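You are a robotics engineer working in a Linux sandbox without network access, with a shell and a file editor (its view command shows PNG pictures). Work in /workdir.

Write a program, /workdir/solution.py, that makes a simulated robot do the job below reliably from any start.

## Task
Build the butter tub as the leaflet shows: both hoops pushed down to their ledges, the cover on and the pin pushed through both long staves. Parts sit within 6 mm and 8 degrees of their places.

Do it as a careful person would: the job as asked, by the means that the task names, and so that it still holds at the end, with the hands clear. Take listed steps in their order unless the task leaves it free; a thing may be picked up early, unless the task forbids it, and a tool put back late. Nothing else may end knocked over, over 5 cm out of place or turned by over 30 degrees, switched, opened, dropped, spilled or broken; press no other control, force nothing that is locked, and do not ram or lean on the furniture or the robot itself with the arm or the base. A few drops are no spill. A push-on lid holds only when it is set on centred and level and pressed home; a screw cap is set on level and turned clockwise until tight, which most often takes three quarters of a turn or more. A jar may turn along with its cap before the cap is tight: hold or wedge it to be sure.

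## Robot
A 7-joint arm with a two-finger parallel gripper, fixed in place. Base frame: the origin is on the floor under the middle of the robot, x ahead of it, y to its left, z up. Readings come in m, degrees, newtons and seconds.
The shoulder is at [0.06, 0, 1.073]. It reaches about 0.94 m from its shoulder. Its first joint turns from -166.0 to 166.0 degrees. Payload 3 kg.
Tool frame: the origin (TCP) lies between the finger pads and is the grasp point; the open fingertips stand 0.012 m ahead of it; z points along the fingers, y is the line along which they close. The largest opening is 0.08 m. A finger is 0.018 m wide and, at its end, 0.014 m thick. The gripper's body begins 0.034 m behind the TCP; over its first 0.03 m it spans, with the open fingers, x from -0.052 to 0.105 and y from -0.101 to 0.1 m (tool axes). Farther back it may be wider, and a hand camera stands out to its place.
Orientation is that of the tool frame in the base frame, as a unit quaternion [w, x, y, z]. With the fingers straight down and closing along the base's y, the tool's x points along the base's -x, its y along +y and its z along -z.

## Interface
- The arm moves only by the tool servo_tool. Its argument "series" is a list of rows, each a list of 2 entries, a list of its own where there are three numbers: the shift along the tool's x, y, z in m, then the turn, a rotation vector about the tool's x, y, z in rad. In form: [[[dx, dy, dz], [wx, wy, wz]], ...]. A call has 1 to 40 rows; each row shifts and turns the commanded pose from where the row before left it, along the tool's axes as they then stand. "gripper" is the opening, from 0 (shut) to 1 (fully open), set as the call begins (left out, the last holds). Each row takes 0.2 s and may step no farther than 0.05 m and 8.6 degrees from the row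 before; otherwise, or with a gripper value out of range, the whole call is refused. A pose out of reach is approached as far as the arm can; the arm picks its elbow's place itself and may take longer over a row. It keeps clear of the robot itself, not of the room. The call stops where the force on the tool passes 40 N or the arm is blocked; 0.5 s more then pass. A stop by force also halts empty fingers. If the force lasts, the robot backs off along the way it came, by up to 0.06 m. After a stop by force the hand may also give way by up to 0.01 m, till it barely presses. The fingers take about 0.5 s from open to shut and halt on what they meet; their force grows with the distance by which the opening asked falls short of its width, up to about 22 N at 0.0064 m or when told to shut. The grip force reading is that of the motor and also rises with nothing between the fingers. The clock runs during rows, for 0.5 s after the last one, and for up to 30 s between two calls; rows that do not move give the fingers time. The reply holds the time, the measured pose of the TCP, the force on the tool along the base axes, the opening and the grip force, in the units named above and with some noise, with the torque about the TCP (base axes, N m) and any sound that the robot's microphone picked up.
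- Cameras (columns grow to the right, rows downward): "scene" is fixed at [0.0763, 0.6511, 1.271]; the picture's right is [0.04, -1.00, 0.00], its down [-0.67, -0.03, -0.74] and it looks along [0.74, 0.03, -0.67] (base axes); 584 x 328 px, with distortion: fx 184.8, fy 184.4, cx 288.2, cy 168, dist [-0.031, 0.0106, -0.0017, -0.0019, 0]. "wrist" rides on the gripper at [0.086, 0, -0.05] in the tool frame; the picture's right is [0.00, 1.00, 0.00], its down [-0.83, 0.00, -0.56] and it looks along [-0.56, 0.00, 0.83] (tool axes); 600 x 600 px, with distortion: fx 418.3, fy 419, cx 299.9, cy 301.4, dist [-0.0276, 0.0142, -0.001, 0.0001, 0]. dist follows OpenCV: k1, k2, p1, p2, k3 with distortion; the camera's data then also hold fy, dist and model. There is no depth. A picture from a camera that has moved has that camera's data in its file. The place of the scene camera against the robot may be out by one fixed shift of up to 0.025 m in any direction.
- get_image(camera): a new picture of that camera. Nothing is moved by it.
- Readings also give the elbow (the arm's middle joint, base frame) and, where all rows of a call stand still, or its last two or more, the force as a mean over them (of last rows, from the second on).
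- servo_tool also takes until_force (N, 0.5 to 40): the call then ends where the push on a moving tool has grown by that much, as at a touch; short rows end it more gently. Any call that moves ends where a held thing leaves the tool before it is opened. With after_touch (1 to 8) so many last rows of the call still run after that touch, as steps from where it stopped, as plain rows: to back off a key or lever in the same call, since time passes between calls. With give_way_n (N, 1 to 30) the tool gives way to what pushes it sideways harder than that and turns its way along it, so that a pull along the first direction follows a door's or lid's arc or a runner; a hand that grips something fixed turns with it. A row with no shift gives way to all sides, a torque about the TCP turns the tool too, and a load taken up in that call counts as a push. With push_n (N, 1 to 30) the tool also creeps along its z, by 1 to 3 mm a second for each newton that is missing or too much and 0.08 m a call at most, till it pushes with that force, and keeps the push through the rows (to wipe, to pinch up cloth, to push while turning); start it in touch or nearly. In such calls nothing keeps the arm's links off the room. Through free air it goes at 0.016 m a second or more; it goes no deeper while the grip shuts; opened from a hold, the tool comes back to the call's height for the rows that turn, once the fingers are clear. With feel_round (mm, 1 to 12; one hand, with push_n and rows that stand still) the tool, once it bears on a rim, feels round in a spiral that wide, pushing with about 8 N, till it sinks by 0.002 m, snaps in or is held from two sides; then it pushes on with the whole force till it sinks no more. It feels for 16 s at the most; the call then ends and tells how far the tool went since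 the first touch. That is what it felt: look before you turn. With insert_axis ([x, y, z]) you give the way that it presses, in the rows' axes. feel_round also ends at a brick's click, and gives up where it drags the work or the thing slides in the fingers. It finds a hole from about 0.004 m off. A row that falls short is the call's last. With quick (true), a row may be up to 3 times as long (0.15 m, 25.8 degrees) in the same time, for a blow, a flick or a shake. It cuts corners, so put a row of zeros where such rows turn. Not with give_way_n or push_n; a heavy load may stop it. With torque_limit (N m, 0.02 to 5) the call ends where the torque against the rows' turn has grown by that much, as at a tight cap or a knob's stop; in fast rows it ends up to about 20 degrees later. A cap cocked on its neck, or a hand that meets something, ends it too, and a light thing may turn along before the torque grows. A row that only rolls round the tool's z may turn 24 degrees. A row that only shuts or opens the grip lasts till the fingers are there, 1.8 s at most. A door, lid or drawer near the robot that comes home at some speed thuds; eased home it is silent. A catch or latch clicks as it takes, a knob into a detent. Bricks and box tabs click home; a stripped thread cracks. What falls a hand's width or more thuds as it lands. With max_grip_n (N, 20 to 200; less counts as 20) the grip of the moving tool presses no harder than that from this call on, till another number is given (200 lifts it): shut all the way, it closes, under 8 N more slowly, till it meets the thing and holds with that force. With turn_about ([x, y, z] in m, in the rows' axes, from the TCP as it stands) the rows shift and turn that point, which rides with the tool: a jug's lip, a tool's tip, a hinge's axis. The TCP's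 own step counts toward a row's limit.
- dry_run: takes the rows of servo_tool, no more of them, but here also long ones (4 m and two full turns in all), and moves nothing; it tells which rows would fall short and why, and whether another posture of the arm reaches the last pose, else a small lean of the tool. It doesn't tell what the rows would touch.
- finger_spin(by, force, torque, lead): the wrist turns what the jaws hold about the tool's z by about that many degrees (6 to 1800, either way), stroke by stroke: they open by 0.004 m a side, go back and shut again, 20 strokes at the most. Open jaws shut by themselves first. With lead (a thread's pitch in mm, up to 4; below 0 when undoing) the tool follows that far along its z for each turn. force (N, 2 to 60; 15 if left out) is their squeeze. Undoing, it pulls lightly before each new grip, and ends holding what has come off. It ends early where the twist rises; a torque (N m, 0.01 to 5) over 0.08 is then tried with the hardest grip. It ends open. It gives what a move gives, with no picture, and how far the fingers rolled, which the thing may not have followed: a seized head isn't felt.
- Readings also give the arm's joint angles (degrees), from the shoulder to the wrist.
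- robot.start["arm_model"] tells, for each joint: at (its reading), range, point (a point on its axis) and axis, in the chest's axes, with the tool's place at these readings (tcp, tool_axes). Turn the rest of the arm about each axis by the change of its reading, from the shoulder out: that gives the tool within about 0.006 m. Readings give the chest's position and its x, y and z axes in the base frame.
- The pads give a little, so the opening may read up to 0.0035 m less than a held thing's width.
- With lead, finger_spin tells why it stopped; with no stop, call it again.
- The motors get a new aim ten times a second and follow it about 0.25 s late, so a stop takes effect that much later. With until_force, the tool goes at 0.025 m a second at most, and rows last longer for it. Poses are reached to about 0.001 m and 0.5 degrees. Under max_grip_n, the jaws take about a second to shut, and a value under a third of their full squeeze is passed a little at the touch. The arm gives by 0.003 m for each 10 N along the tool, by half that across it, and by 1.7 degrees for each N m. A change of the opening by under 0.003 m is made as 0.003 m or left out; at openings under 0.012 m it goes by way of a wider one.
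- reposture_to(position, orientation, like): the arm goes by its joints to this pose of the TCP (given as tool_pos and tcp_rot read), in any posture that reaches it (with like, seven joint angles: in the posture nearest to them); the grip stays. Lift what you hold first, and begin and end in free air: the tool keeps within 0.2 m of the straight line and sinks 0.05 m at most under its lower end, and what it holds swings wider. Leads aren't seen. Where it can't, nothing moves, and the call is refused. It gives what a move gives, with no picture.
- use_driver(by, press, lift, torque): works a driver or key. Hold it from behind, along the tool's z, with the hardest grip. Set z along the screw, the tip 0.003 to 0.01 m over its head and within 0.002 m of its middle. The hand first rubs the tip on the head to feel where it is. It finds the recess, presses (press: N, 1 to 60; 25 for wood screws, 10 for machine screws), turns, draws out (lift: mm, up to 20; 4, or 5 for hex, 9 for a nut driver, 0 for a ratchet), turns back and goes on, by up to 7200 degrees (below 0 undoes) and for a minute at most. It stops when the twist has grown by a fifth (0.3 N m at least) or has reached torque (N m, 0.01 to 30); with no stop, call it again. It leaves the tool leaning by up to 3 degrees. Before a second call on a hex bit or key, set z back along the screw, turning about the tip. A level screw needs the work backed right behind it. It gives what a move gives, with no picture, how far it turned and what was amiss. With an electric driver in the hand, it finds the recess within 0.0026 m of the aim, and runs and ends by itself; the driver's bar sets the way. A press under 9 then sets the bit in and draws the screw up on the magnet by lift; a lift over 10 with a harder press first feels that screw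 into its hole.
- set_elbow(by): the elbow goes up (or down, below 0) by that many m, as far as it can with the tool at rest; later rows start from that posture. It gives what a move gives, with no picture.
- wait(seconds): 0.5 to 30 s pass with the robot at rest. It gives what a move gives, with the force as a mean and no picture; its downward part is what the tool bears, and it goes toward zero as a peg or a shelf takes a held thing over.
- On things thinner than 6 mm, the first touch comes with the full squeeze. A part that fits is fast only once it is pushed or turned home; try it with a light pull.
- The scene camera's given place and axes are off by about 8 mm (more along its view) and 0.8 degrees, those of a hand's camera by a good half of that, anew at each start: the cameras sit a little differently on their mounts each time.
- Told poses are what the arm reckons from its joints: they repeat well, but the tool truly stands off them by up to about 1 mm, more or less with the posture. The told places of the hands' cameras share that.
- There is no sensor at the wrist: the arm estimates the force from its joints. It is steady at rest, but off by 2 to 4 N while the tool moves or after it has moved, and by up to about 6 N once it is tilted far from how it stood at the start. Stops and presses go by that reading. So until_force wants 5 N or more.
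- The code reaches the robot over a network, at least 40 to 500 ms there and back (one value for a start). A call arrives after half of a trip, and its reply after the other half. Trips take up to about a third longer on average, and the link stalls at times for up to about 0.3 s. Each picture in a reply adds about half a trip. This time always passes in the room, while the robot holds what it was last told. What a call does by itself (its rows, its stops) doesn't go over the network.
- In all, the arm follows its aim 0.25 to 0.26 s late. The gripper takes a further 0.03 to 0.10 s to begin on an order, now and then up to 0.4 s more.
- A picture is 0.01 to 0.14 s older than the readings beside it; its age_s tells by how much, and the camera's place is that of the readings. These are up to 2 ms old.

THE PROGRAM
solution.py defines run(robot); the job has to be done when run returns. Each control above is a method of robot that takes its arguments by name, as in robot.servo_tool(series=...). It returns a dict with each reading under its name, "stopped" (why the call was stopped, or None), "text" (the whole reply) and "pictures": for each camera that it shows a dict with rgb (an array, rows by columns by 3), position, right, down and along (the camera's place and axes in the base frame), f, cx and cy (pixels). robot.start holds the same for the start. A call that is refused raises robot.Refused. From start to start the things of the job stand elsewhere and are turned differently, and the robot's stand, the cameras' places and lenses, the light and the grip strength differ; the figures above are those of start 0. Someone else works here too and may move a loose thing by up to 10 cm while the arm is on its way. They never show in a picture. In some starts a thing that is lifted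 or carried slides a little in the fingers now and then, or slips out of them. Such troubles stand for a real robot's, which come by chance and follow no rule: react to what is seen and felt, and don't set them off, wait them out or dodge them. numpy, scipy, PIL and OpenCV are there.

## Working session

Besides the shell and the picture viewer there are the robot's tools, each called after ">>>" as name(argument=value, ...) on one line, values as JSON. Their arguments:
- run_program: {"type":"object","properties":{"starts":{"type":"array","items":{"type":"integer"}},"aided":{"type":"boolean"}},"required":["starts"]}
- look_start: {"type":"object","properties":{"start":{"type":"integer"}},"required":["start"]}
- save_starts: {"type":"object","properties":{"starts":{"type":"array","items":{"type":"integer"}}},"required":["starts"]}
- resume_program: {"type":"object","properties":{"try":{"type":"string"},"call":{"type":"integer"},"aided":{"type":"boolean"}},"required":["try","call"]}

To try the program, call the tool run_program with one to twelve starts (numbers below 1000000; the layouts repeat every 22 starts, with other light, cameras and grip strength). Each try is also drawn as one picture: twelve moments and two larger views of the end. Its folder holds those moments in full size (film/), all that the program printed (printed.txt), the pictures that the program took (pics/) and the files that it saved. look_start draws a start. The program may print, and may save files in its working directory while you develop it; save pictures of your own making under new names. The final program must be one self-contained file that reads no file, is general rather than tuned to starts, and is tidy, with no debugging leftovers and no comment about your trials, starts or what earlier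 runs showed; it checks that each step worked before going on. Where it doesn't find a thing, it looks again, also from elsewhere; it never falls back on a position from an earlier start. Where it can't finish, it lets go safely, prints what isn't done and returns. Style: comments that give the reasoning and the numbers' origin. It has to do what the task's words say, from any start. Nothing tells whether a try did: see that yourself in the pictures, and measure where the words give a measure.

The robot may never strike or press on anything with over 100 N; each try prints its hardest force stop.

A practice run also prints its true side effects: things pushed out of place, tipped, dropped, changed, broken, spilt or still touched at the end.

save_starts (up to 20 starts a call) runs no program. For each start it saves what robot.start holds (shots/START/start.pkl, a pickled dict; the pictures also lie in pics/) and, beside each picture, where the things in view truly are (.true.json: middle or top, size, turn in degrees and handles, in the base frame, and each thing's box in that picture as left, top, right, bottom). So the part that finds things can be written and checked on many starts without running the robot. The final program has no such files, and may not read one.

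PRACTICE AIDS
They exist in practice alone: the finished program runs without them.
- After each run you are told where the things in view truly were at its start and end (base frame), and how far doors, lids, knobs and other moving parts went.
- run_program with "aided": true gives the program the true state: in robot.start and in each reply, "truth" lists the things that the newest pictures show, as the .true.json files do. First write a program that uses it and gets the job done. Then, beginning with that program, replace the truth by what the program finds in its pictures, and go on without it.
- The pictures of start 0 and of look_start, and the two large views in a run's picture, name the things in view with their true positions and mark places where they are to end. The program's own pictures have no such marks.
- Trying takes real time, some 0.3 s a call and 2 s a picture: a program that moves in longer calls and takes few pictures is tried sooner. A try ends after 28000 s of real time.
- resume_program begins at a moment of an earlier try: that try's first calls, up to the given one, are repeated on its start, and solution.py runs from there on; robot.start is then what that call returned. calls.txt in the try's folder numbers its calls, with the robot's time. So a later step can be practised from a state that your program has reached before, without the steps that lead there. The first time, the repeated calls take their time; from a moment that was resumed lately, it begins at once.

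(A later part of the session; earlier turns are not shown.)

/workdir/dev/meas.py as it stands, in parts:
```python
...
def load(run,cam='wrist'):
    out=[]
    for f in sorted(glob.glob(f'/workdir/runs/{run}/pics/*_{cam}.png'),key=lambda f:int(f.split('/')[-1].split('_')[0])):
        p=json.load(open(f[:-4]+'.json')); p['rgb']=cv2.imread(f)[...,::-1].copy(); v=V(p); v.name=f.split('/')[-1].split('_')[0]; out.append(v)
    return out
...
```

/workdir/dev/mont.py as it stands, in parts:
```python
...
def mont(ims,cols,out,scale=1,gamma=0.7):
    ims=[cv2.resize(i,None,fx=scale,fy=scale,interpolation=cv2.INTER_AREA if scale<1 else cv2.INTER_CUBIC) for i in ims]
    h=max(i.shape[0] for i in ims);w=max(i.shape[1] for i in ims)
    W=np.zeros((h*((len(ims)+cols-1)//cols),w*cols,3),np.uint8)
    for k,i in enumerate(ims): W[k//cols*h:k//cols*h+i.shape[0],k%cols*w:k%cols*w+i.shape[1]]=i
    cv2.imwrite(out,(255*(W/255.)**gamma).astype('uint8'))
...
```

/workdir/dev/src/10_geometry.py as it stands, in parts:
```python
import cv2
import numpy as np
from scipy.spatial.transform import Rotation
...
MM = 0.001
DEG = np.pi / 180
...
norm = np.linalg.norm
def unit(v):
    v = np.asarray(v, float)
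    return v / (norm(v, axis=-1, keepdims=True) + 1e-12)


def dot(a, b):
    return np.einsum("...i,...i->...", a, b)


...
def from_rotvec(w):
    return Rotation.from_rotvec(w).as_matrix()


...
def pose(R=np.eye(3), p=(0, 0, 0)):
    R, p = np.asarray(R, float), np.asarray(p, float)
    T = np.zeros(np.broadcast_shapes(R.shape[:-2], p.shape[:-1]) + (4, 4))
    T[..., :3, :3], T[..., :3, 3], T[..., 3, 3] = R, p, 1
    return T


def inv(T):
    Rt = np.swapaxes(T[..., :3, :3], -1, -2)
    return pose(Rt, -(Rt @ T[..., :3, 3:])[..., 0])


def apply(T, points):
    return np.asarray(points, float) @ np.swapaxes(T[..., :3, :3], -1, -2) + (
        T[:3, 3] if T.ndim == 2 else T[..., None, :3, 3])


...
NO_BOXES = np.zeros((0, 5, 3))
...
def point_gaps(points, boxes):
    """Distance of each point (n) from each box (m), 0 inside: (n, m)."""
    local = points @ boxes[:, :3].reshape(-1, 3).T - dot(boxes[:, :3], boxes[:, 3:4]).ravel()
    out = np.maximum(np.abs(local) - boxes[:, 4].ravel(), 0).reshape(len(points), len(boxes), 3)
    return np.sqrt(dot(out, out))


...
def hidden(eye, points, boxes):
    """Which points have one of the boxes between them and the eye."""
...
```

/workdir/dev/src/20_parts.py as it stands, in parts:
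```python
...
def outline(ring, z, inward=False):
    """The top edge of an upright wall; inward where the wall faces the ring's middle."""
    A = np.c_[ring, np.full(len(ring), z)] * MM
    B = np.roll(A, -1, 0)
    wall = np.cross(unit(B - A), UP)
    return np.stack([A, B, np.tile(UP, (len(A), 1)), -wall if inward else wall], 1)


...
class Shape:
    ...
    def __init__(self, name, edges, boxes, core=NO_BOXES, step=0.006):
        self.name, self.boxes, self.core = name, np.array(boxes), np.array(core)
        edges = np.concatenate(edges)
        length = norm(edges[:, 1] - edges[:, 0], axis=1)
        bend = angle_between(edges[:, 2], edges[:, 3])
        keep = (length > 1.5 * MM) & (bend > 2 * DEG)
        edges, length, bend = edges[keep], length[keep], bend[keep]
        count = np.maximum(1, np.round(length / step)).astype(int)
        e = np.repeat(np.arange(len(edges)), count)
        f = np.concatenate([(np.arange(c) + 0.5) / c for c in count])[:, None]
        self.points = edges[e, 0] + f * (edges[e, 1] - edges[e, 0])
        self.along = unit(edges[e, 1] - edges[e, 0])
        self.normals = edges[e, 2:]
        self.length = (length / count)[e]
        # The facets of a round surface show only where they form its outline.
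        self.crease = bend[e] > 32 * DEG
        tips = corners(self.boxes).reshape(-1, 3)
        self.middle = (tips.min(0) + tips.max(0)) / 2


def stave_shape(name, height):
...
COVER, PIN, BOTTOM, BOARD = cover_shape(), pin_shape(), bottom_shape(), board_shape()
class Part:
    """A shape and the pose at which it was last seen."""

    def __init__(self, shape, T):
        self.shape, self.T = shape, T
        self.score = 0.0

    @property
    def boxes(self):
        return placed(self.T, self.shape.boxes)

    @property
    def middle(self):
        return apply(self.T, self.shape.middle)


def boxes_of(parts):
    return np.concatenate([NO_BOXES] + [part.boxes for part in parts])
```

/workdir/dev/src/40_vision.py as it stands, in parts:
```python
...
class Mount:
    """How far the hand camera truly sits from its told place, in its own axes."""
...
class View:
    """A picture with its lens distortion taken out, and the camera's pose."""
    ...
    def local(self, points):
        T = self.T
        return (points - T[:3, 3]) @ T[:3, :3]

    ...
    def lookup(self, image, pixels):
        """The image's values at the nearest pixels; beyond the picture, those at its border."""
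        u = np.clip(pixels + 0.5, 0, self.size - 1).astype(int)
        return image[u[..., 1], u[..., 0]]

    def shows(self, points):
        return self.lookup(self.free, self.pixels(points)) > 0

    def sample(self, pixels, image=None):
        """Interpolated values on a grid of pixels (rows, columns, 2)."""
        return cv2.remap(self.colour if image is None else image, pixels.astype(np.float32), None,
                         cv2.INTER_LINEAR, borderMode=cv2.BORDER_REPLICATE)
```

```bash
cd /workdir; cat dev/gfit.py dev/meas.py dev/mont.py; tail -n 90 solution.py; ls runs; ls runs/008_start111 runs/008_start111/pics | head -50
```

```text
from meas import *
def loft(secs,step=0.004,crease=20,caps=True):
    """secs: (m,k,3) rings, counter-clockwise about the stacking direction"""
    S=np.asarray(secs,float); m,k,_=S.shape
    Sn=np.roll(S,-1,1)
    N=np.cross(Sn[1:]-S[:-1],S[1:]-Sn[:-1]); N/=np.linalg.norm(N,axis=-1,keepdims=True)+1e-15
    ax=np.cross(S[0],Sn[0]).sum(0); ax/=np.linalg.norm(ax)
    Np=np.concatenate([np.tile(-ax,(1,k,1)),N,np.tile(ax,(1,k,1))])
    A=np.concatenate([S.reshape(-1,3),S[:-1].reshape(-1,3)]); B=np.concatenate([Sn.reshape(-1,3),S[1:].reshape(-1,3)])
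    n1=np.concatenate([Np[:-1].reshape(-1,3),N.reshape(-1,3)]); n2=np.concatenate([Np[1:].reshape(-1,3),np.roll(N,1,1).reshape(-1,3)])
    return A,B,n1,n2
def feat(v):
    if not hasattr(v,'F'):
        L=cv2.GaussianBlur(v.rgb.astype(np.float32),(0,0),0.6)/90
        v.F=np.dstack([L@np.float32([.3,.55,.15]),L[...,0]-L[...,1],L[...,2]-L[...,1]])
    return v.F
def search(v,P,T,R):
    u=v.proj(P); t=v.proj(P+1e-4*T)-u; t/=np.linalg.norm(t,axis=1,keepdims=True)+1e-12; n=t[:,::-1]*[-1,1]
    s=np.arange(-R-1,R+1.01,0.5); k=np.arange(-3,3.1,1.5)
    g=(u[:,None,None]+s[None,None,:,None]*n[:,None,None]+k[None,:,None,None]*t[:,None,None]).astype(np.float32).reshape(-1,len(s),2)
    pr=cv2.remap(feat(v),g,None,cv2.INTER_LINEAR,borderMode=cv2.BORDER_REPLICATE).reshape(len(P),len(k),len(s),3).mean(1)
    d=np.linalg.norm(pr[:,2:]-pr[:,:-2],axis=-1); s=s[1:-1]
    pk=(d[:,1:-1]>d[:,2:])&(d[:,1:-1]>=d[:,:-2])
    sc=np.where(pk,np.minimum(d[:,1:-1],0.05)*np.exp(-0.5*(s[1:-1]/(R*0.6))**2),0); i=sc.argmax(1)+1; r=np.arange(len(P))
    a,b,c=d[r,i-1],d[r,i],d[r,i+1]
    off=s[i]+0.25*(a-c)/np.minimum(a-2*b+c,-1e-9)
    w=np.clip((b-0.01)/0.03,0,1)*(sc.max(1)>0)*(u.min(1)>5)*(u.max(1)<595)*~((u[:,1]>415)&((u[:,0]<125)|(u[:,0]>445)))
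    return u+off[:,None]*n,n,w
def fit(Vs,build,par,free,Rs=(6,4,3,2,2),vis=None,step=0.004,crease=20,prior=1e-9):
    par=dict(par)
    def setD(p):
        for v in Vs: v.set(np.array([p['D%d'%i] for i in range(6)])*1e-3)
    for R in Rs:
        setD(par); A,B,n1,n2=build(par); L=np.linalg.norm(B-A,axis=1); cnt=np.where(L>0.0008,np.maximum(1,np.round(L/step)),0).astype(int)
        e=np.repeat(np.arange(len(A)),cnt); f=np.concatenate([(np.arange(c)+.5)/c for c in cnt if c])[:,None]
        P=A[e]+(B-A)[e]*f; T=(B-A)[e]/L[e,None]; obs=[]
        for v in Vs:
            f1=((v.c-P)*n1[e]).sum(1)>0; f2=((v.c-P)*n2[e]).sum(1)>0
            ok=((f1!=f2)|(f1&f2&((n1*n2).sum(1)[e]<np.cos(np.radians(crease)))))&((P-v.c)@v.R[:,2]>0.03)
            if vis is not None: ok&=vis(par,v,P)
            i=np.flatnonzero(ok)
            if len(i): obs.append((v,i,*search(v,P[i],T[i],R)))
        x0=np.array([par[k] for k in free])
        def res(x):
            p={**par,**dict(zip(free,x))}; setD(p); A,B,_,_=build(p); P=A[e]+(B-A)[e]*f
            return np.concatenate([((v.proj(P[i])-u)*n).sum(1)*np.sqrt(w) for v,i,u,n,w in obs]+[(x-x0)*0.3])
        s=least_squares(res,x0,loss='cauchy',f_scale=max(0.4,R/5),max_nfev=15); par.update(zip(free,s.x))
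    setD(par); w=np.concatenate([o[4] for o in obs]); r=s.fun[:len(w)][w>0.5]
    print('n',len(r),'med',np.median(abs(r)).round(2),{k:round(float(par[k]),2) for k in free})
    return par
def draw(v,E,c,half,scale,**kw):
    A,B,n1,n2=E; M=(A+B)/2; f1=((v.c-M)*n1).sum(1)>0; f2=((v.c-M)*n2).sum(1)>0
    ok=(f1!=f2)|(f1&f2&((n1*n2).sum(1)<0.94))
    return zoom(v,v.proj(c),half,scale,[(np.array([a,b]),(255,255,0)) for a,b in zip(A[ok],B[ok])],**kw)
def posed(E,p,pre=''):
    R=Rot.from_euler('ZYX',[p[pre+'yaw'],p.get(pre+'ry',0),p.get(pre+'rx',0)],degrees=True).as_matrix(); t=np.array([p[pre+'x'],p[pre+'y'],p[pre+'z']])*1e-3
    return E[0]*1e-3@R.T+t,E[1]*1e-3@R.T+t,E[2]@R.T,E[3]@R.T
def cat(*Es): return tuple(np.concatenate(x) for x in zip(*Es))
def ringsec(r,z,n=48,ph=0):
    a=np.arange(n)*2*np.pi/n+ph; return np.c_[r*np.cos(a),r*np.sin(a),np.full(n,z)]
def flat(r,z,n=48,ph=0):
    S=ringsec(r,z,n,ph); up=np.tile([0,0,1.],(n,1)); return S,np.roll(S,-1,0),up,-up
import numpy as np,cv2,pickle,json,glob
from scipy.spatial.transform import Rotation as Rot
from scipy.optimize import least_squares
class V:
    def __init__(s,p):
        s.rgb=p['rgb']; s.R0=np.column_stack([p['right'],p['down'],p['along']]); u,_,vt=np.linalg.svd(s.R0); s.R0=u@vt; s.c0=np.array(p['position'])
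        s.K=np.array([[p['f'],0,p['cx']],[0,p['fy'],p['cy']],[0,0,1]]); s.d=np.array(p['dist'],float); s.set(np.zeros(6))
    def set(s,D): s.R=s.R0@Rot.from_rotvec(D[3:6]).as_matrix(); s.c=s.c0+s.R0@D[:3]
    def proj(s,P):
        X=(np.asarray(P,float)-s.c)@s.R; x=X[...,0]/X[...,2]; y=X[...,1]/X[...,2]; r=x*x+y*y; k1,k2,p1,p2,_=s.d
        g=1+k1*r+k2*r*r
        return np.stack([s.K[0,0]*(x*g+2*p1*x*y+p2*(r+2*x*x))+s.K[0,2],s.K[1,1]*(y*g+p1*(r+2*y*y)+2*p2*x*y)+s.K[1,2]],-1)
    def ray(s,u):
        n=cv2.undistortPoints(np.asarray(u,float).reshape(-1,1,2),s.K,s.d).reshape(-1,2); d=np.c_[n,np.ones(len(n))]@s.R.T
        return d/np.linalg.norm(d,axis=1,keepdims=True)
    def onz(s,u,z):
        d=s.ray(u); return s.c+d*((z-s.c[2])/d[:,2:3])
def load(run,cam='wrist'):
    out=[]
    for f in sorted(glob.glob(f'/workdir/runs/{run}/pics/*_{cam}.png'),key=lambda f:int(f.split('/')[-1].split('_')[0])):
        p=json.load(open(f[:-4]+'.json')); p['rgb']=cv2.imread(f)[...,::-1].copy(); v=V(p); v.name=f.split('/')[-1].split('_')[0]; out.append(v)
    return out
def tri(obs):
    A=np.zeros((3,3));b=np.zeros(3)
    for v,u in obs:
        d=v.ray(u)[0]; M=np.eye(3)-np.outer(d,d); A+=M; b+=M@v.c
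    P=np.linalg.solve(A,b); return P,[np.round(v.proj(P)-u,1) for v,u in obs]
def zoom(v,c,half,scale,polys=(),grid=True,stretch=True):
    c=np.round(c).astype(int); half=np.broadcast_to(half,2); o=c-half
    M=np.array([[scale,0,-o[0]*scale],[0,scale,-o[1]*scale]],float)
    im=cv2.warpAffine(v.rgb[...,::-1],M,(int(2*half[0]*scale),int(2*half[1]*scale)),flags=cv2.INTER_CUBIC).astype(float)
    if stretch:
        lo,hi=np.percentile(im,[1,99]); im=(im-lo)/(hi-lo)*255
    im=np.clip(im,0,255).astype('uint8')
    for P,col in polys:
        u=(v.proj(P)-o)*scale
        if not np.all(np.isfinite(u)) or np.abs(u).max()>1e5: continue
        cv2.polylines(im,[np.round(u*16).astype(np.int32)],False,col,1,cv2.LINE_AA,4)
    if grid:
        for x in range((o[0]//20+1)*20,o[0]+2*half[0],20):
            X=int((x-o[0])*scale); cv2.line(im,(X,0),(X,8),(0,255,255)); cv2.putText(im,str(x),(X-12,20),0,0.4,(0,255,255))
        for y in range((o[1]//20+1)*20,o[1]+2*half[1],20):
            Y=int((y-o[1])*scale); cv2.line(im,(0,Y),(8,Y),(0,255,255)); cv2.putText(im,str(y),(10,Y+4),0,0.4,(0,255,255))
    return im
import sys,glob,cv2,numpy as np
def mont(ims,cols,out,scale=1,gamma=0.7):
    ims=[cv2.resize(i,None,fx=scale,fy=scale,interpolation=cv2.INTER_AREA if scale<1 else cv2.INTER_CUBIC) for i in ims]
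    h=max(i.shape[0] for i in ims);w=max(i.shape[1] for i in ims)
    W=np.zeros((h*((len(ims)+cols-1)//cols),w*cols,3),np.uint8)
    for k,i in enumerate(ims): W[k//cols*h:k//cols*h+i.shape[0],k%cols*w:k%cols*w+i.shape[1]]=i
    cv2.imwrite(out,(255*(W/255.)**gamma).astype('uint8'))
if __name__=='__main__':
    d,cam,sl,cols,scale=sys.argv[1:6]
    fs=sorted(glob.glob(f'{d}/pics/*_{cam}.png'),key=lambda f:int(f.split('/')[-1].split('_')[0])); fs=eval('fs['+sl+']'); print(len(fs),[f.split('/')[-1][:4] for f in fs])
    mont([cv2.imread(f) for f in fs],int(cols),sys.argv[6] if len(sys.argv)>6 else '/workdir/pics/a.png',float(scale))
    way = straight_way(start, tool_pose(goal), tool, obstacles, 0.02)
    if way is not None and np.abs(way[-1] - goal)[3:].max() < 8 * DEG:
        return []
    ups, downs = ways_up(start, tool, obstacles), ways_up(goal, tool, obstacles)
    pairs = sorted(((i, j) for i in range(len(ups)) for j in range(len(downs))), key=sum)
    for i, j in pairs:
        if room_on_way(joint_line(ups[i], downs[j]), tool, obstacles, 0.05) > 0.035:
            return [ups[i], downs[j]]
    # Failing that, swing by way of a posture with the hand high, level and drawn in.
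    for i, j in pairs[::-1][:4]:
        high = np.array([(start[0] + goal[0]) / 2, -10 * DEG, 0, 95 * DEG, 0, 95 * DEG, (start[6] + goal[6]) / 2])
        line = np.concatenate([joint_line(ups[i], high), joint_line(high, downs[j])])
        if room_on_way(line, tool, obstacles, 0.05) > 0.025:
            return [ups[i], high, downs[j]]
    return None


def travel(arm, q, goal, tool, obstacles):
    """Bring the tool to the goal pose in about the posture q."""
    stops = route(arm.q, q, tool, obstacles)
    if stops is None:
        raise Trouble("no clear way for the arm")
    if stops:
        if np.abs(stops[0] - arm.q).max() > 1e-6:
            arm.servo(tool_pose(stops[0]))
        for stop in stops[1:]:
            if not arm.stopped:
                arm.swing(stop)
    if not arm.stopped and np.any(np.greater(apart(arm.T, goal), (1.5 * MM, 1 * DEG))):
        arm.servo(goal)
    if arm.stopped or apart(arm.T, goal)[0] > 6 * MM:
        raise Trouble(f"the arm did not get there: {arm.stopped}")


def viewpoints(arm, eye, target, tool, obstacles, rolls=None):
    """Postures that put the camera at the eye, looking at the target, the nearest first."""
    look = unit(target - eye)
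    base = axes(look, np.cross(eye - SHOULDER, UP))
    found = []
    for roll in np.arange(-180, 180, 20) * DEG if rolls is None else rolls:
        T = pose(base @ rot(2, roll), eye) @ inv(CAMERA)
        q = postures(T)
        if len(q):
            cost = posture_cost(q) + 0.5 * np.abs((q - arm.q) * [1, 1, 1, 1, 1, 1, 0.6]).max(1)
            found.append((cost.min(), q[cost.argmin()], T))
    found.sort(key=lambda f: f[0])
    return (f for f in found if room_on_way(f[1], tool, obstacles) > 0.02)


def look(arm, eye, target, obstacles, rolls=None):
    """Take a picture from about this eye: nearer the robot or higher where it has to be. None if there is no way."""
    tool = hand_boxes(arm.opening)
    inward = unit((SHOULDER - eye) * [1, 1, 0])
    for pull, rise in ((0, 0), (0, 0.04), (0.05, 0), (0.05, 0.06), (0.1, 0), (0.1, 0.1), (0.16, 0.03), (0.24, 0.03)):
        for _, (_, q, T) in zip(range(2), viewpoints(arm, eye + pull * inward + rise * UP, target, tool, obstacles, rolls)):
            try:
                travel(arm, q, T, tool, obstacles)
            except Trouble:
                continue
            # A picture may be 0.14 s older than its readings, so the hand has to be at rest.
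            arm.servo(rest=1)
            return arm.picture()
    return None


import time,json
def run(robot):
    arm=Arm(robot); t=time.time()
    T=robot.start['truth']
    st=[x for x in T if 'stave' in x['name'] and 'board' not in x['name']]
    b=[x for x in T if x['name']=='tub bottom']; bd=[x for x in T if x['name']=='stave board']
    if not b:
        c=np.mean([x['centre'] for x in T],0); d=unit((c-SHOULDER)*[1,1,0])
        arm.servo(shifted(arm.T,[0,0,1.1-arm.T[2,3]]))
        look(arm,c-0.15*d+0.45*UP,c,np.array([box((-2000,2000),(-2000,2000),(0,1000))]))
        T=robot.get_image(camera='wrist')['truth']; b=[x for x in T if x['name']=='tub bottom']
    b=b[0]; B=pose(rot(2,b['yaw']*DEG),b['centre'][:2]+[0.73])
    json.dump(T,open('truth.json','w'))
    obs=np.array([box((-2000,2000),(-2000,2000),(0,940))]); obs=np.concatenate([obs,ROBOT_BULK,placed(B,np.array([box((-200,500),(120,500),(0,280))]))])
    if arm.T[2,3]<1.05: arm.servo(shifted(arm.T,[0,0,1.05-arm.T[2,3]]))
    P=lambda *a: apply(B,a)
    n=0
    for eye,rolls in [((0,-0.17,0.33),[0,20*DEG,-20*DEG]),((0.15,-0.03,0.33),[90*DEG,70*DEG,110*DEG]),((-0.15,-0.03,0.33),[-90*DEG,-70*DEG,-110*DEG]),((0,0.02,0.36),[np.pi,160*DEG,-160*DEG])]:
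        v=look(arm,P(*eye),P(0,0,0.02),obs,rolls)
    for x in (-0.52,-0.39,-0.26,-0.13,0.02,0.19,0.36):
        for y,ty in ((-0.2,-0.1),(0.0,0.05))[::1 if n%2 else -1]:
            v=look(arm,P(x,y,0.39),P(x*0.92,ty,0),obs)
        n+=1
    for x in (0.3,0.15,0.0,-0.15):
        v=look(arm,P(x,-0.1,0.40),P(x*0.8,0.25,0.1),obs)
002_start1
004_start1
005_start1
006_start0
007_start0
007_start7
008_start111
008_start112
008_start113
008_start114
008_start115
008_start119
008_start120
008_start121
008_start123
008_start128
runs/008_start111:
calls.txt
film
film.png
pics
printed.txt
solution.py
truth.json

runs/008_start111/pics:
000_scene.json
000_scene.png
000_wrist.json
000_wrist.png
004_wrist.json
004_wrist.png
011_wrist.json
011_wrist.png
015_wrist.json
015_wrist.png
021_wrist.json
021_wrist.png
025_wrist.json
025_wrist.png
028_wrist.json
028_wrist.png
032_wrist.json
032_wrist.png
036_wrist.json
036_wrist.png
040_wrist.json
040_wrist.png
043_wrist.json
043_wrist.png
047_wrist.json
047_wrist.png
051_wrist.json
051_wrist.png
054_wrist.json
054_wrist.png
058_wrist.json
058_wrist.png
062_wrist.json
062_wrist.png
065_wrist.json
065_wrist.png
069_wrist.json
069_wrist.png
073_wrist.json
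073_wrist.png
```

View /workdir/start0/pics/000_scene.png

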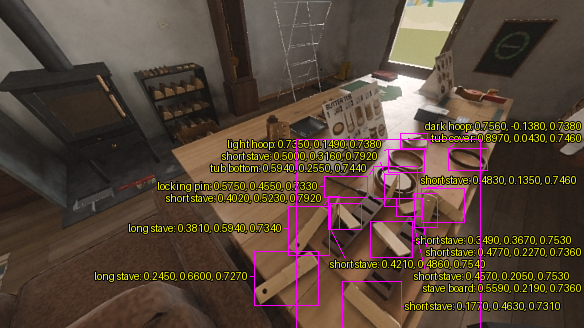

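```bash
cd /workdir; python3 dev/mont.py runs/008_start111 wrist 0:20 5 0.55; python3 -c "
import json
T=json.load(open('runs/008_start111/truth.json'))
for t in T: print(t)
"; cat runs/008_start111/pics/004_wrist.json
```

```text
20 ['000_', '004_', '011_', '015_', '021_', '025_', '028_', '032_', '036_', '040_', '043_', '047_', '051_', '054_', '058_', '062_', '065_', '069_', '073_', '076_']
{'name': 'long stave', 'centre': [0.029, 0.752, 0.725], 'size': [0.014, 0.042, 0.18], 'yaw': -12.0, 'tilt': 93, 'foot_top_z': [0.712, 0.738]}
{'name': 'short stave', 'centre': [0.191, 0.496, 0.736], 'size': [0.014, 0.042, 0.125], 'yaw': -82.0, 'tilt': 94, 'foot_top_z': [0.723, 0.749]}
{'name': 'short stave', 'centre': [-0.018, 0.654, 0.753], 'size': [0.014, 0.042, 0.125], 'yaw': 100.0, 'tilt': 80, 'foot_top_z': [0.728, 0.778]}
{'name': 'short stave', 'centre': [0.234, 0.662, 0.736], 'size': [0.014, 0.042, 0.125], 'yaw': -149.0, 'tilt': 94, 'foot_top_z': [0.723, 0.749]}
{'name': 'short stave', 'centre': [0.089, 0.553, 0.775], 'size': [0.014, 0.042, 0.125], 'yaw': -16.0, 'tilt': 48, 'foot_top_z': [0.728, 0.822]}
{'name': 'long stave', 'centre': [0.183, 0.736, 0.735], 'size': [0.014, 0.042, 0.18], 'yaw': -94.0, 'tilt': 92, 'foot_top_z': [0.721, 0.749]}
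{'name': 'short stave', 'centre': [0.056, 0.596, 0.784], 'size': [0.014, 0.042, 0.125], 'yaw': 10.0, 'tilt': 35, 'foot_top_z': [0.729, 0.839]}
{'name': 'short stave', 'centre': [0.012, 0.56, 0.794], 'size': [0.014, 0.042, 0.125], 'yaw': -45.0, 'tilt': 14, 'foot_top_z': [0.729, 0.86]}
{'name': 'short stave', 'centre': [-0.099, 0.668, 0.732], 'size': [0.014, 0.042, 0.125], 'yaw': 135.0, 'tilt': 95, 'foot_top_z': [0.72, 0.745]}
{'name': 'short stave', 'centre': [0.271, 0.613, 0.792], 'size': [0.014, 0.042, 0.125], 'yaw': -123.0, 'tilt': 0, 'foot_top_z': [0.73, 0.855]}
{'name': 'light hoop', 'centre': [0.516, 0.314, 0.738], 'size': [0.142, 0.142, 0.017], 'yaw': -51.0, 'tilt': 0, 'foot_top_z': [0.73, 0.747]}
{'name': 'dark hoop', 'centre': [0.484, 0.103, 0.738], 'size': [0.136, 0.136, 0.017], 'yaw': -45.0, 'tilt': 0, 'foot_top_z': [0.73, 0.747]}
{'name': 'tub cover', 'centre': [0.612, 0.202, 0.746], 'size': [0.107, 0.126, 0.032], 'yaw': -45.0, 'tilt': 0, 'foot_top_z': [0.73, 0.762]}
{'name': 'locking pin', 'centre': [0.276, 0.266, 0.737], 'size': [0.173, 0.019, 0.019], 'yaw': 83.0, 'tilt': 2, 'foot_top_z': [0.724, 0.75]}
{'name': 'tub bottom', 'centre': [0.346, 0.431, 0.744], 'size': [0.149, 0.148, 0.028], 'yaw': -45.0, 'tilt': 0, 'foot_top_z': [0.73, 0.758]}
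{'name': 'stave board', 'centre': [0.311, 0.396, 0.736], 'size': [0.86, 0.33, 0.032], 'yaw': -45.0, 'tilt': 0, 'foot_top_z': [0.72, 0.752]}
{"position": [0.4314, 0.3044, 1.0602], "right": [-0.7747, -0.6307, -0.0462], "down": [-0.5816, 0.6818, 0.4437], "along": [-0.2484, 0.3706, -0.8949], "f": 418.3, "cx": 299.9, "cy": 301.4, "fy": 419.0, "dist": [-0.0276, 0.0142, -0.001, 0.0001, 0], "model": "radial", "age_s": 0.053}
```

View /workdir/pics/a.png

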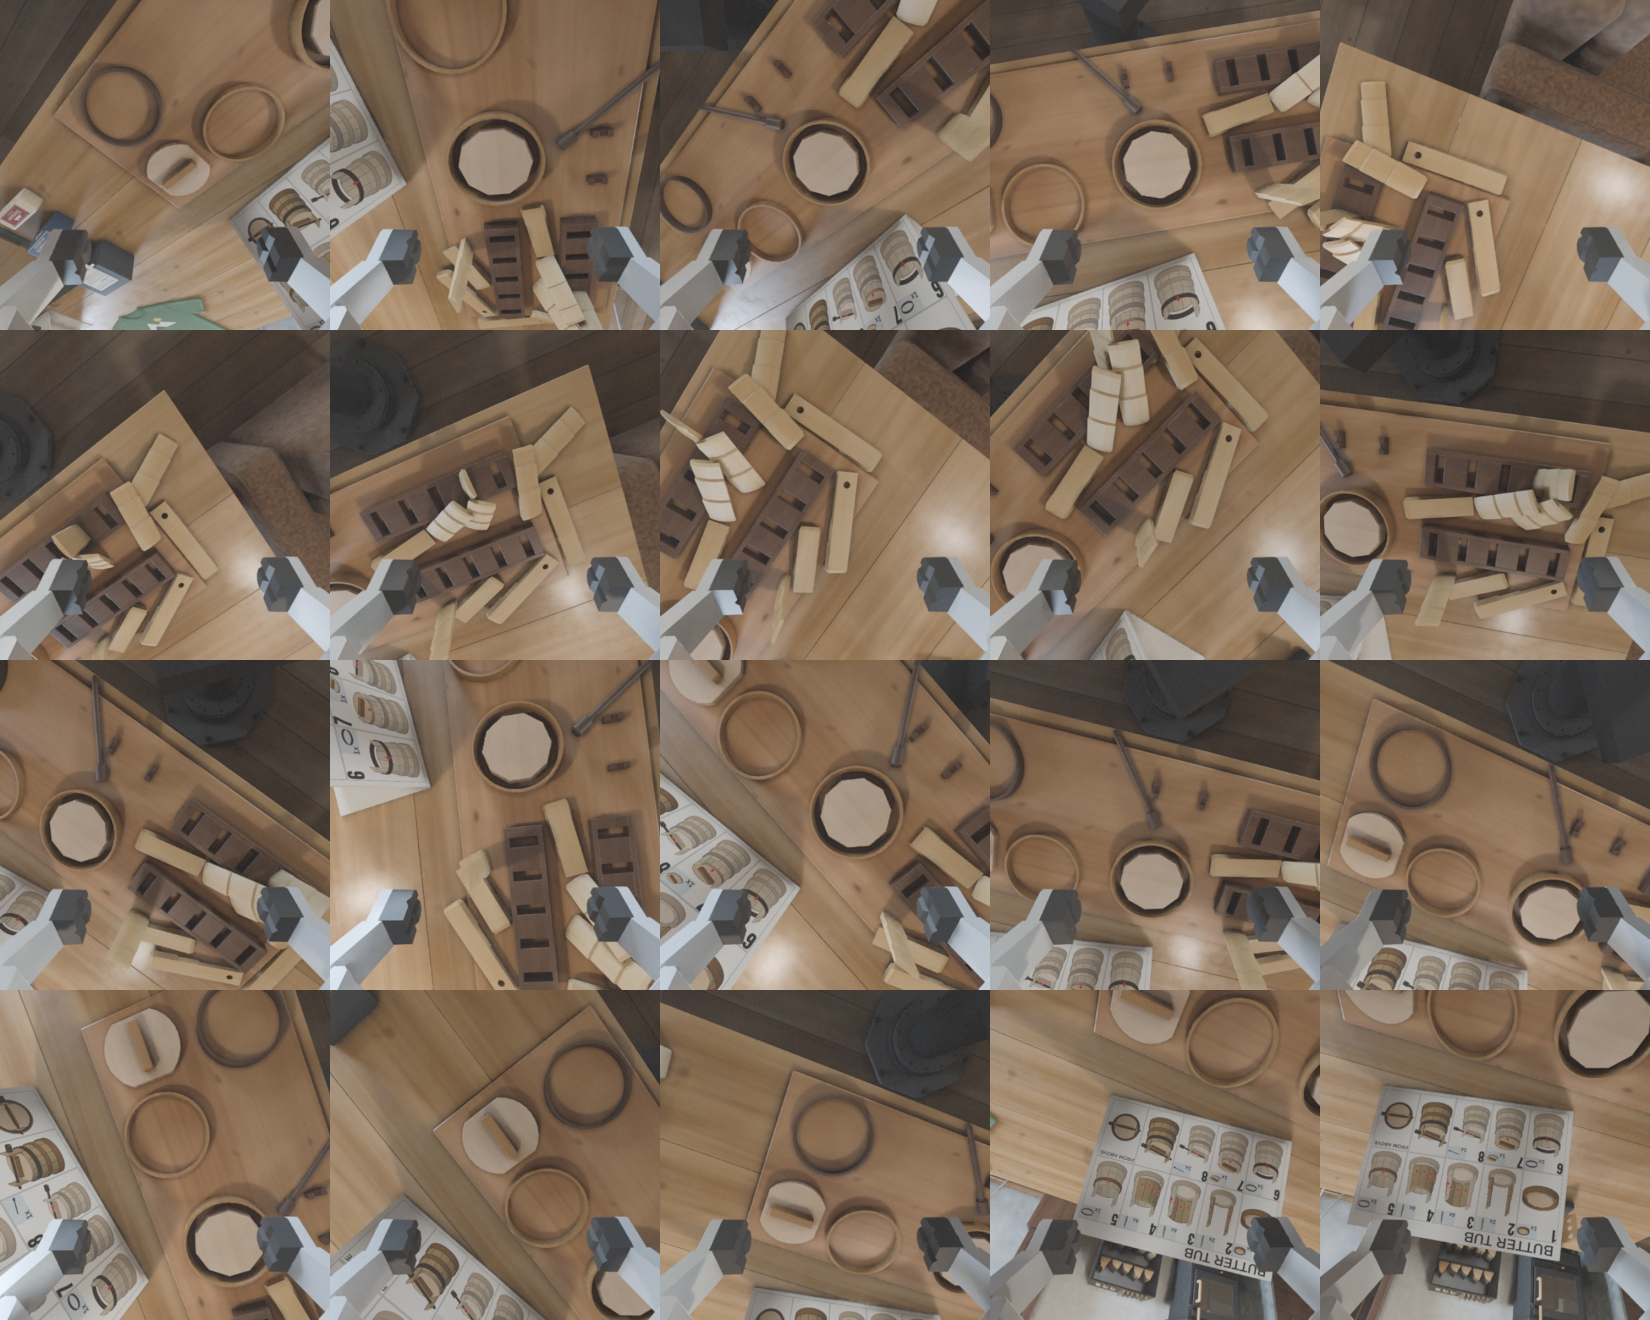

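```bash
cd /workdir; python3 - <<'E'
s=open('dev/src/40_vision.py').read()
s=s.replace("import cv2","import cv2")
s=s.replace('''    @property
    def T(self):
        return self.told @ self.mount.offset
''','''    @cached_property
    def gradient(self):
        """The colour gradient's size, and its direction as the cosine and sine of the doubled angle."""
        gx, gy = (cv2.Sobel(self.colour, -1, dx, 1 - dx, scale=1 / 8) for dx in (1, 0))
        xx, yy, xy = (cv2.GaussianBlur(dot(a, b), (0, 0), 0.6) for a, b in ((gx, gx), (gy, gy), (gx, gy)))
        size = np.hypot(xx - yy, 2 * xy) + 1e-6
        return np.sqrt(size), (xx - yy) / size, 2 * xy / size

    @cached_property
    def grain(self):
        """The gradient that noise and wood grain give; most of a picture has no edge."""
        return float(np.median(self.gradient[0][::5, ::5])) + 0.15

    @cached_property
    def edges(self):
        """Thinned edges, smeared by a pixel, with their doubled angles: clutter sums to 0 along an outline."""
        size, c, s = self.gradient
        across = np.dstack([np.sqrt(np.abs(1 + c) / 2), np.copysign(np.sqrt(np.abs(1 - c) / 2), s)])
        grid = np.dstack(np.meshgrid(*(np.arange(n, dtype=np.float32) for n in self.size)))
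        ridge = (size >= self.sample(grid + across, size)) & (size > self.sample(grid - across, size))
        strength = ridge * np.clip(size / self.grain / 2.5 - 0.5, 0, 1) * self.free
        return cv2.GaussianBlur(np.dstack([strength * c, strength * s]), (0, 0), 1.1) * 2.5

    def evidence(self, points, along):
        """About 1 where the picture has an edge through the point in that direction."""
        u = self.pixels(points)
        t = unit(self.pixels(points + MM * along) - u)
        e = self.lookup(self.edges, u)
        return e[..., 0] * (t[..., 1] ** 2 - t[..., 0] ** 2) - 2 * e[..., 1] * t[..., 0] * t[..., 1]

    @property
    def T(self):
        return self.told @ self.mount.offset
''')
s+='''

def seen(part, view, cover=NO_BOXES):
    """The indices of the part's edge points that the view should show."""
    shape, eye = part.shape, apply(inv(part.T), view.eye)
    facing = dot(shape.normals, (eye - shape.points)[:, None]) > 0
    i = np.flatnonzero((facing[:, 0] != facing[:, 1]) | (facing[:, 0] & shape.crease))
    i = i[view.shows(apply(part.T, shape.points[i]))]
    i = i[~hidden(eye, shape.points[i], shape.core)]
    return i[~hidden(view.eye, apply(part.T, shape.points[i]), cover)]


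def search(view, points, along, reach):
    """Look across each edge point for an edge within reach pixels.

    Gives the normal, how far along it the edge lies, how clear it is (0 to 1) and the pixels per m of edge.
    """
    u = view.pixels(points)
    t = (view.pixels(points + 0.1 * MM * along) - u) / (0.1 * MM)
    scale = norm(t, axis=1) + 1e-9
    t = t / scale[:, None]
    n = t[:, ::-1] * [-1, 1]
    s = np.arange(-reach - 1, reach + 1.01, 0.5)
    line = (u[:, None] + s[:, None] * n[:, None]).astype(np.float32)
    profile = sum(view.sample(line + np.float32(k * t[:, None])) for k in (-2, 0, 2))
    step = profile[:, 2:] - profile[:, :-2]
    step = np.sqrt(dot(step, step)) / (3 * view.grain)
    s, middle = s[2:-2], step[:, 1:-1]
    merit = ((middle > step[:, 2:]) & (middle >= step[:, :-2])) * np.minimum(middle, 5) * np.exp(-1.4 * (s / reach) ** 2)
    rows, k = np.arange(len(u)), merit.argmax(1)
    before, peak, after = (step[rows, k + d] for d in range(3))
    offset = s[k] + 0.25 * (before - after) / np.minimum(before - 2 * peak + after, -1e-6)
    clear = np.clip(peak / 2.5 - 0.5, 0, 1) * (merit[rows, k] > 0)
    return n, np.where(clear > 0, offset, 0), clear, scale


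def pull(view, points, n):
    """How many pixels each point's image moves along n for each m that the point moves, in the base frame."""
    X = view.local(points)
    g = n * view.f / X[:, 2:]
    return np.c_[g, -dot(g, X[:, :2]) / X[:, 2]] @ view.T[:3, :3].T


def nudged(T, about, step):
    """A pose shifted by step[:3] and turned by step[3:] about a point."""
    R = from_rotvec(step[3:])
    return pose(R, about - R @ about + step[:3]) @ T


def robust_step(J, offset, weight, stiffness, spread):
    """Least squares for J step = offset, in which edges that miss by more than spread pixels count less."""
    step, H = np.zeros(J.shape[1]), np.diag(stiffness)
    for widen in (2, 1.4, 1, 1):
        w = weight / (1 + ((J @ step - offset) / (widen * spread)) ** 2) ** 2
        H = (J.T * w) @ J + np.diag(stiffness)
        step = np.linalg.solve(H, (J.T * w) @ offset)
    return step, H


# Weak springs that keep a fit from drifting where the pictures say nothing: 1 pixel for 2 mm or 2 degrees.
LOOSE = 1 / np.array([2 * MM] * 3 + [2 * DEG] * 3) ** 2
LEVEL = LOOSE * [1, 1, 1, 1e8, 1e8, 1]


def matches(part, view, cover, reach):
    i = seen(part, view, cover)
    if not len(i):
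        return None
    points = apply(part.T, part.shape.points[i])
    n, offset, clear, scale = search(view, points, part.shape.along[i] @ part.T[:3, :3].T, reach)
    return i, points, n, offset, clear, scale * part.shape.length[i]


def near_boxes(part, views, boxes):
    """Those of the boxes that could stand between the part and one of the views."""
    if not len(boxes):
        return boxes
    way = np.concatenate([np.linspace(part.middle, view.eye, 8) for view in views])
    return boxes[point_gaps(way, boxes).min(0) < part.shape.size + 0.03]


def fit(part, views, cover=NO_BOXES, reaches=(5, 3, 2, 2), stiffness=LOOSE):
    """Move the part till its edges lie on those of the pictures."""
    for reach in reaches:
        rows, middle = [], part.middle
        for view in views:
            found = matches(part, view, cover, reach)
            if found:
                _, points, n, offset, clear, pixels = found
                g = pull(view, points, n)
                rows.append(np.c_[g, np.cross(points - middle, g), offset, clear * np.minimum(pixels / 6, 1.5)])
        if rows:
            rows = np.concatenate(rows)
            step, _ = robust_step(rows[:, :6], rows[:, 6], rows[:, 7], stiffness, max(0.7, reach / 3))
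            part.T = nudged(part.T, middle, step)
    return part


def rate(part, views, cover=NO_BOXES):
    """Set the part's score, the share of its visible edges that the pictures bear out, and its gain.

    The gain is the length of edge found less half the length missed, in pixels. It serves to
    compare rival poses, so edges that run together in a picture count once.
    """
    found = total = 0.0
    for view in views:
        match = matches(part, view, cover, 2)
        if match:
            _, points, n, offset, clear, pixels = match
            u = view.pixels(points).astype(np.float32)
            n, half = n.astype(np.float32), pixels.astype(np.float32) / 2
            t = n[:, ::-1] * np.float32([-1, 1])
            across, along = (np.abs(d @ u.T - dot(d, u)[:, None]) for d in (n, t))
            overlap = np.clip(half + half[:, None] - along, 0, 2 * np.minimum(half, half[:, None]))
            crowd = (overlap * np.clip(2 - across / 1.2, 0, 1) * (np.abs(n @ n.T) > 0.9)).sum(1)
            weight = pixels * pixels / np.maximum(crowd, 1e-6)
            found += (weight * clear * np.exp(-0.5 * (offset / 0.6) ** 2)).sum()
            total += weight.sum()
    part.score, part.gain = found / (total + 30), found - 0.5 * (total - found)
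    return part


def calibrate(mount, parts, views, reaches=(8, 5, 3, 2, 2, 2)):
    """Fit the hand camera's mounting error along with the poses of level parts seen from several sides."""
    for reach in reaches:
        rows = []
        for k, part in enumerate(parts):
            for view in views:
                found = matches(part, view, NO_BOXES, reach)
                if found:
                    _, points, n, offset, clear, _ = found
                    g = pull(view, points, n)
                    row = np.zeros((len(g), 6 * len(parts) + 8))
                    row[:, 6 * k:6 * k + 6] = np.c_[g, np.cross(points - part.middle, g)]
                    own = g @ view.T[:3, :3]
                    row[:, -8:] = np.c_[-own, -np.cross(view.local(points), own), offset, clear]
                    rows.append(row)
        rows = np.concatenate(rows)
        step, _ = robust_step(rows[:, :-2], rows[:, -2], rows[:, -1],
                              np.r_[np.tile(LEVEL, len(parts)), LOOSE] / 25, max(0.7, reach / 3))
        for k, part in enumerate(parts):
            part.T = nudged(part.T, part.middle, step[6 * k:6 * k + 6])
        mount.offset = mount.offset @ pose(from_rotvec(step[-3:]), step[-6:-3])
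'''
open('dev/src/40_vision.py','w').write(s)
g=open('dev/src/10_geometry.py').read()
g=g.replace("import cv2\n","from functools import cached_property\n\nimport cv2\n",1)
open('dev/src/10_geometry.py','w').write(g)
p=open('dev/src/20_parts.py').read()
p=p.replace("        self.middle = (tips.min(0) + tips.max(0)) / 2\n","        self.middle = (tips.min(0) + tips.max(0)) / 2\n        self.size = norm(tips - self.middle, axis=1).max()\n")
p=p.replace("        self.score = 0.0\n","        self.score = self.gain = 0.0\n")
open('dev/src/20_parts.py','w').write(p)
E
cat > dev/lib.py <<'E'
import glob,json,os,sys,time,pickle
os.environ.setdefault('OMP_NUM_THREADS','1'); os.environ.setdefault('OPENBLAS_NUM_THREADS','1')
for _f in sorted(glob.glob('/workdir/dev/src/*.py')):
    exec(compile(open(_f).read(),_f,'exec'))
from mont import mont
np.set_printoptions(precision=4,suppress=True,linewidth=170)
SCANS=['007_start0','007_start7']+['008_start%d'%s for s in (111,112,113,114,115,119,120,121,123,128)]
def load(run,mount=None,opening=0.08,only=None):
    mount=mount or Mount(); out=[]
    for f in sorted(glob.glob(f'/workdir/runs/{run}/pics/*_wrist.png'),key=lambda f:int(f.split('/')[-1].split('_')[0])):
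        name=int(f.split('/')[-1].split('_')[0])
        if only is not None and name not in only: continue
        p=json.load(open(f[:-4]+'.json')); p['rgb']=cv2.imread(f)[...,::-1].copy(); v=View(p,mount,opening); v.name=name; out.append(v)
    return out
def truth(run): return json.load(open(f'/workdir/runs/{run}/truth.json'))
COLS=[(0,255,255),(255,255,0),(255,0,255),(0,255,0),(0,0,255),(255,128,0),(0,128,255),(255,255,255),(128,255,128),(255,128,128)]
def draw(view,parts,scale=1,centre=None,half=None,lines=(),cover=True,labels=False):
    if centre is None: o=np.zeros(2); size=view.size
    else: o=view.pixels(np.asarray(centre,float))-half; size=np.array([2*half,2*half])
    M=np.array([[scale,0,-o[0]*scale],[0,scale,-o[1]*scale]],float)
    im=cv2.warpAffine(view.rgb[...,::-1].copy(),M,tuple(int(x) for x in size*scale),flags=cv2.INTER_CUBIC)
    def seg(a,b,c):
        a,b=[np.clip((view.pixels(x)-o)*scale*16,-1e6,1e6).astype(int) for x in (a,b)]
        for p,q in zip(a,b): cv2.line(im,tuple(p.tolist()),tuple(q.tolist()),c,1,cv2.LINE_AA,4)
    for k,p in enumerate(parts):
        i=seen(p,view,boxes_of([q for q in parts if q is not p and q.shape not in (BOARD,BOTTOM)]) if cover else NO_BOXES); s=p.shape
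        d=s.along[i]*s.length[i,None]*0.3
        seg(apply(p.T,s.points[i]-d),apply(p.T,s.points[i]+d),COLS[k%10])
        if labels:
            u=(view.pixels(p.middle)-o)*scale
            if np.abs(u).max()<1e4: cv2.putText(im,str(k),(int(u[0]),int(u[1])),0,0.5,COLS[k%10],2)
    if len(lines): seg(lines[:,0],lines[:,1],(0,0,255))
    return im
E
cat > dev/t.py <<'E'
from lib import *
ims=[]
for r,k in (('008_start111',5),('008_start113',8),('007_start0',7)):
    V=load(r); v=V[k]; t=time.time(); e=v.edges; print(time.time()-t,v.grain)
    ims+=[v.rgb[...,::-1],np.repeat(np.clip(norm(e,axis=2)*255,0,255).astype('uint8')[...,None],3,2)]
mont(ims[::2]+ims[1::2],3,'/workdir/pics/a.png',1,1)
E
cd dev; python3 t.py
```

```text
0.024010896682739258 0.9826009511947632
0.019652128219604492 0.8187775850296021
0.021676301956176758 1.4360758304595946
```

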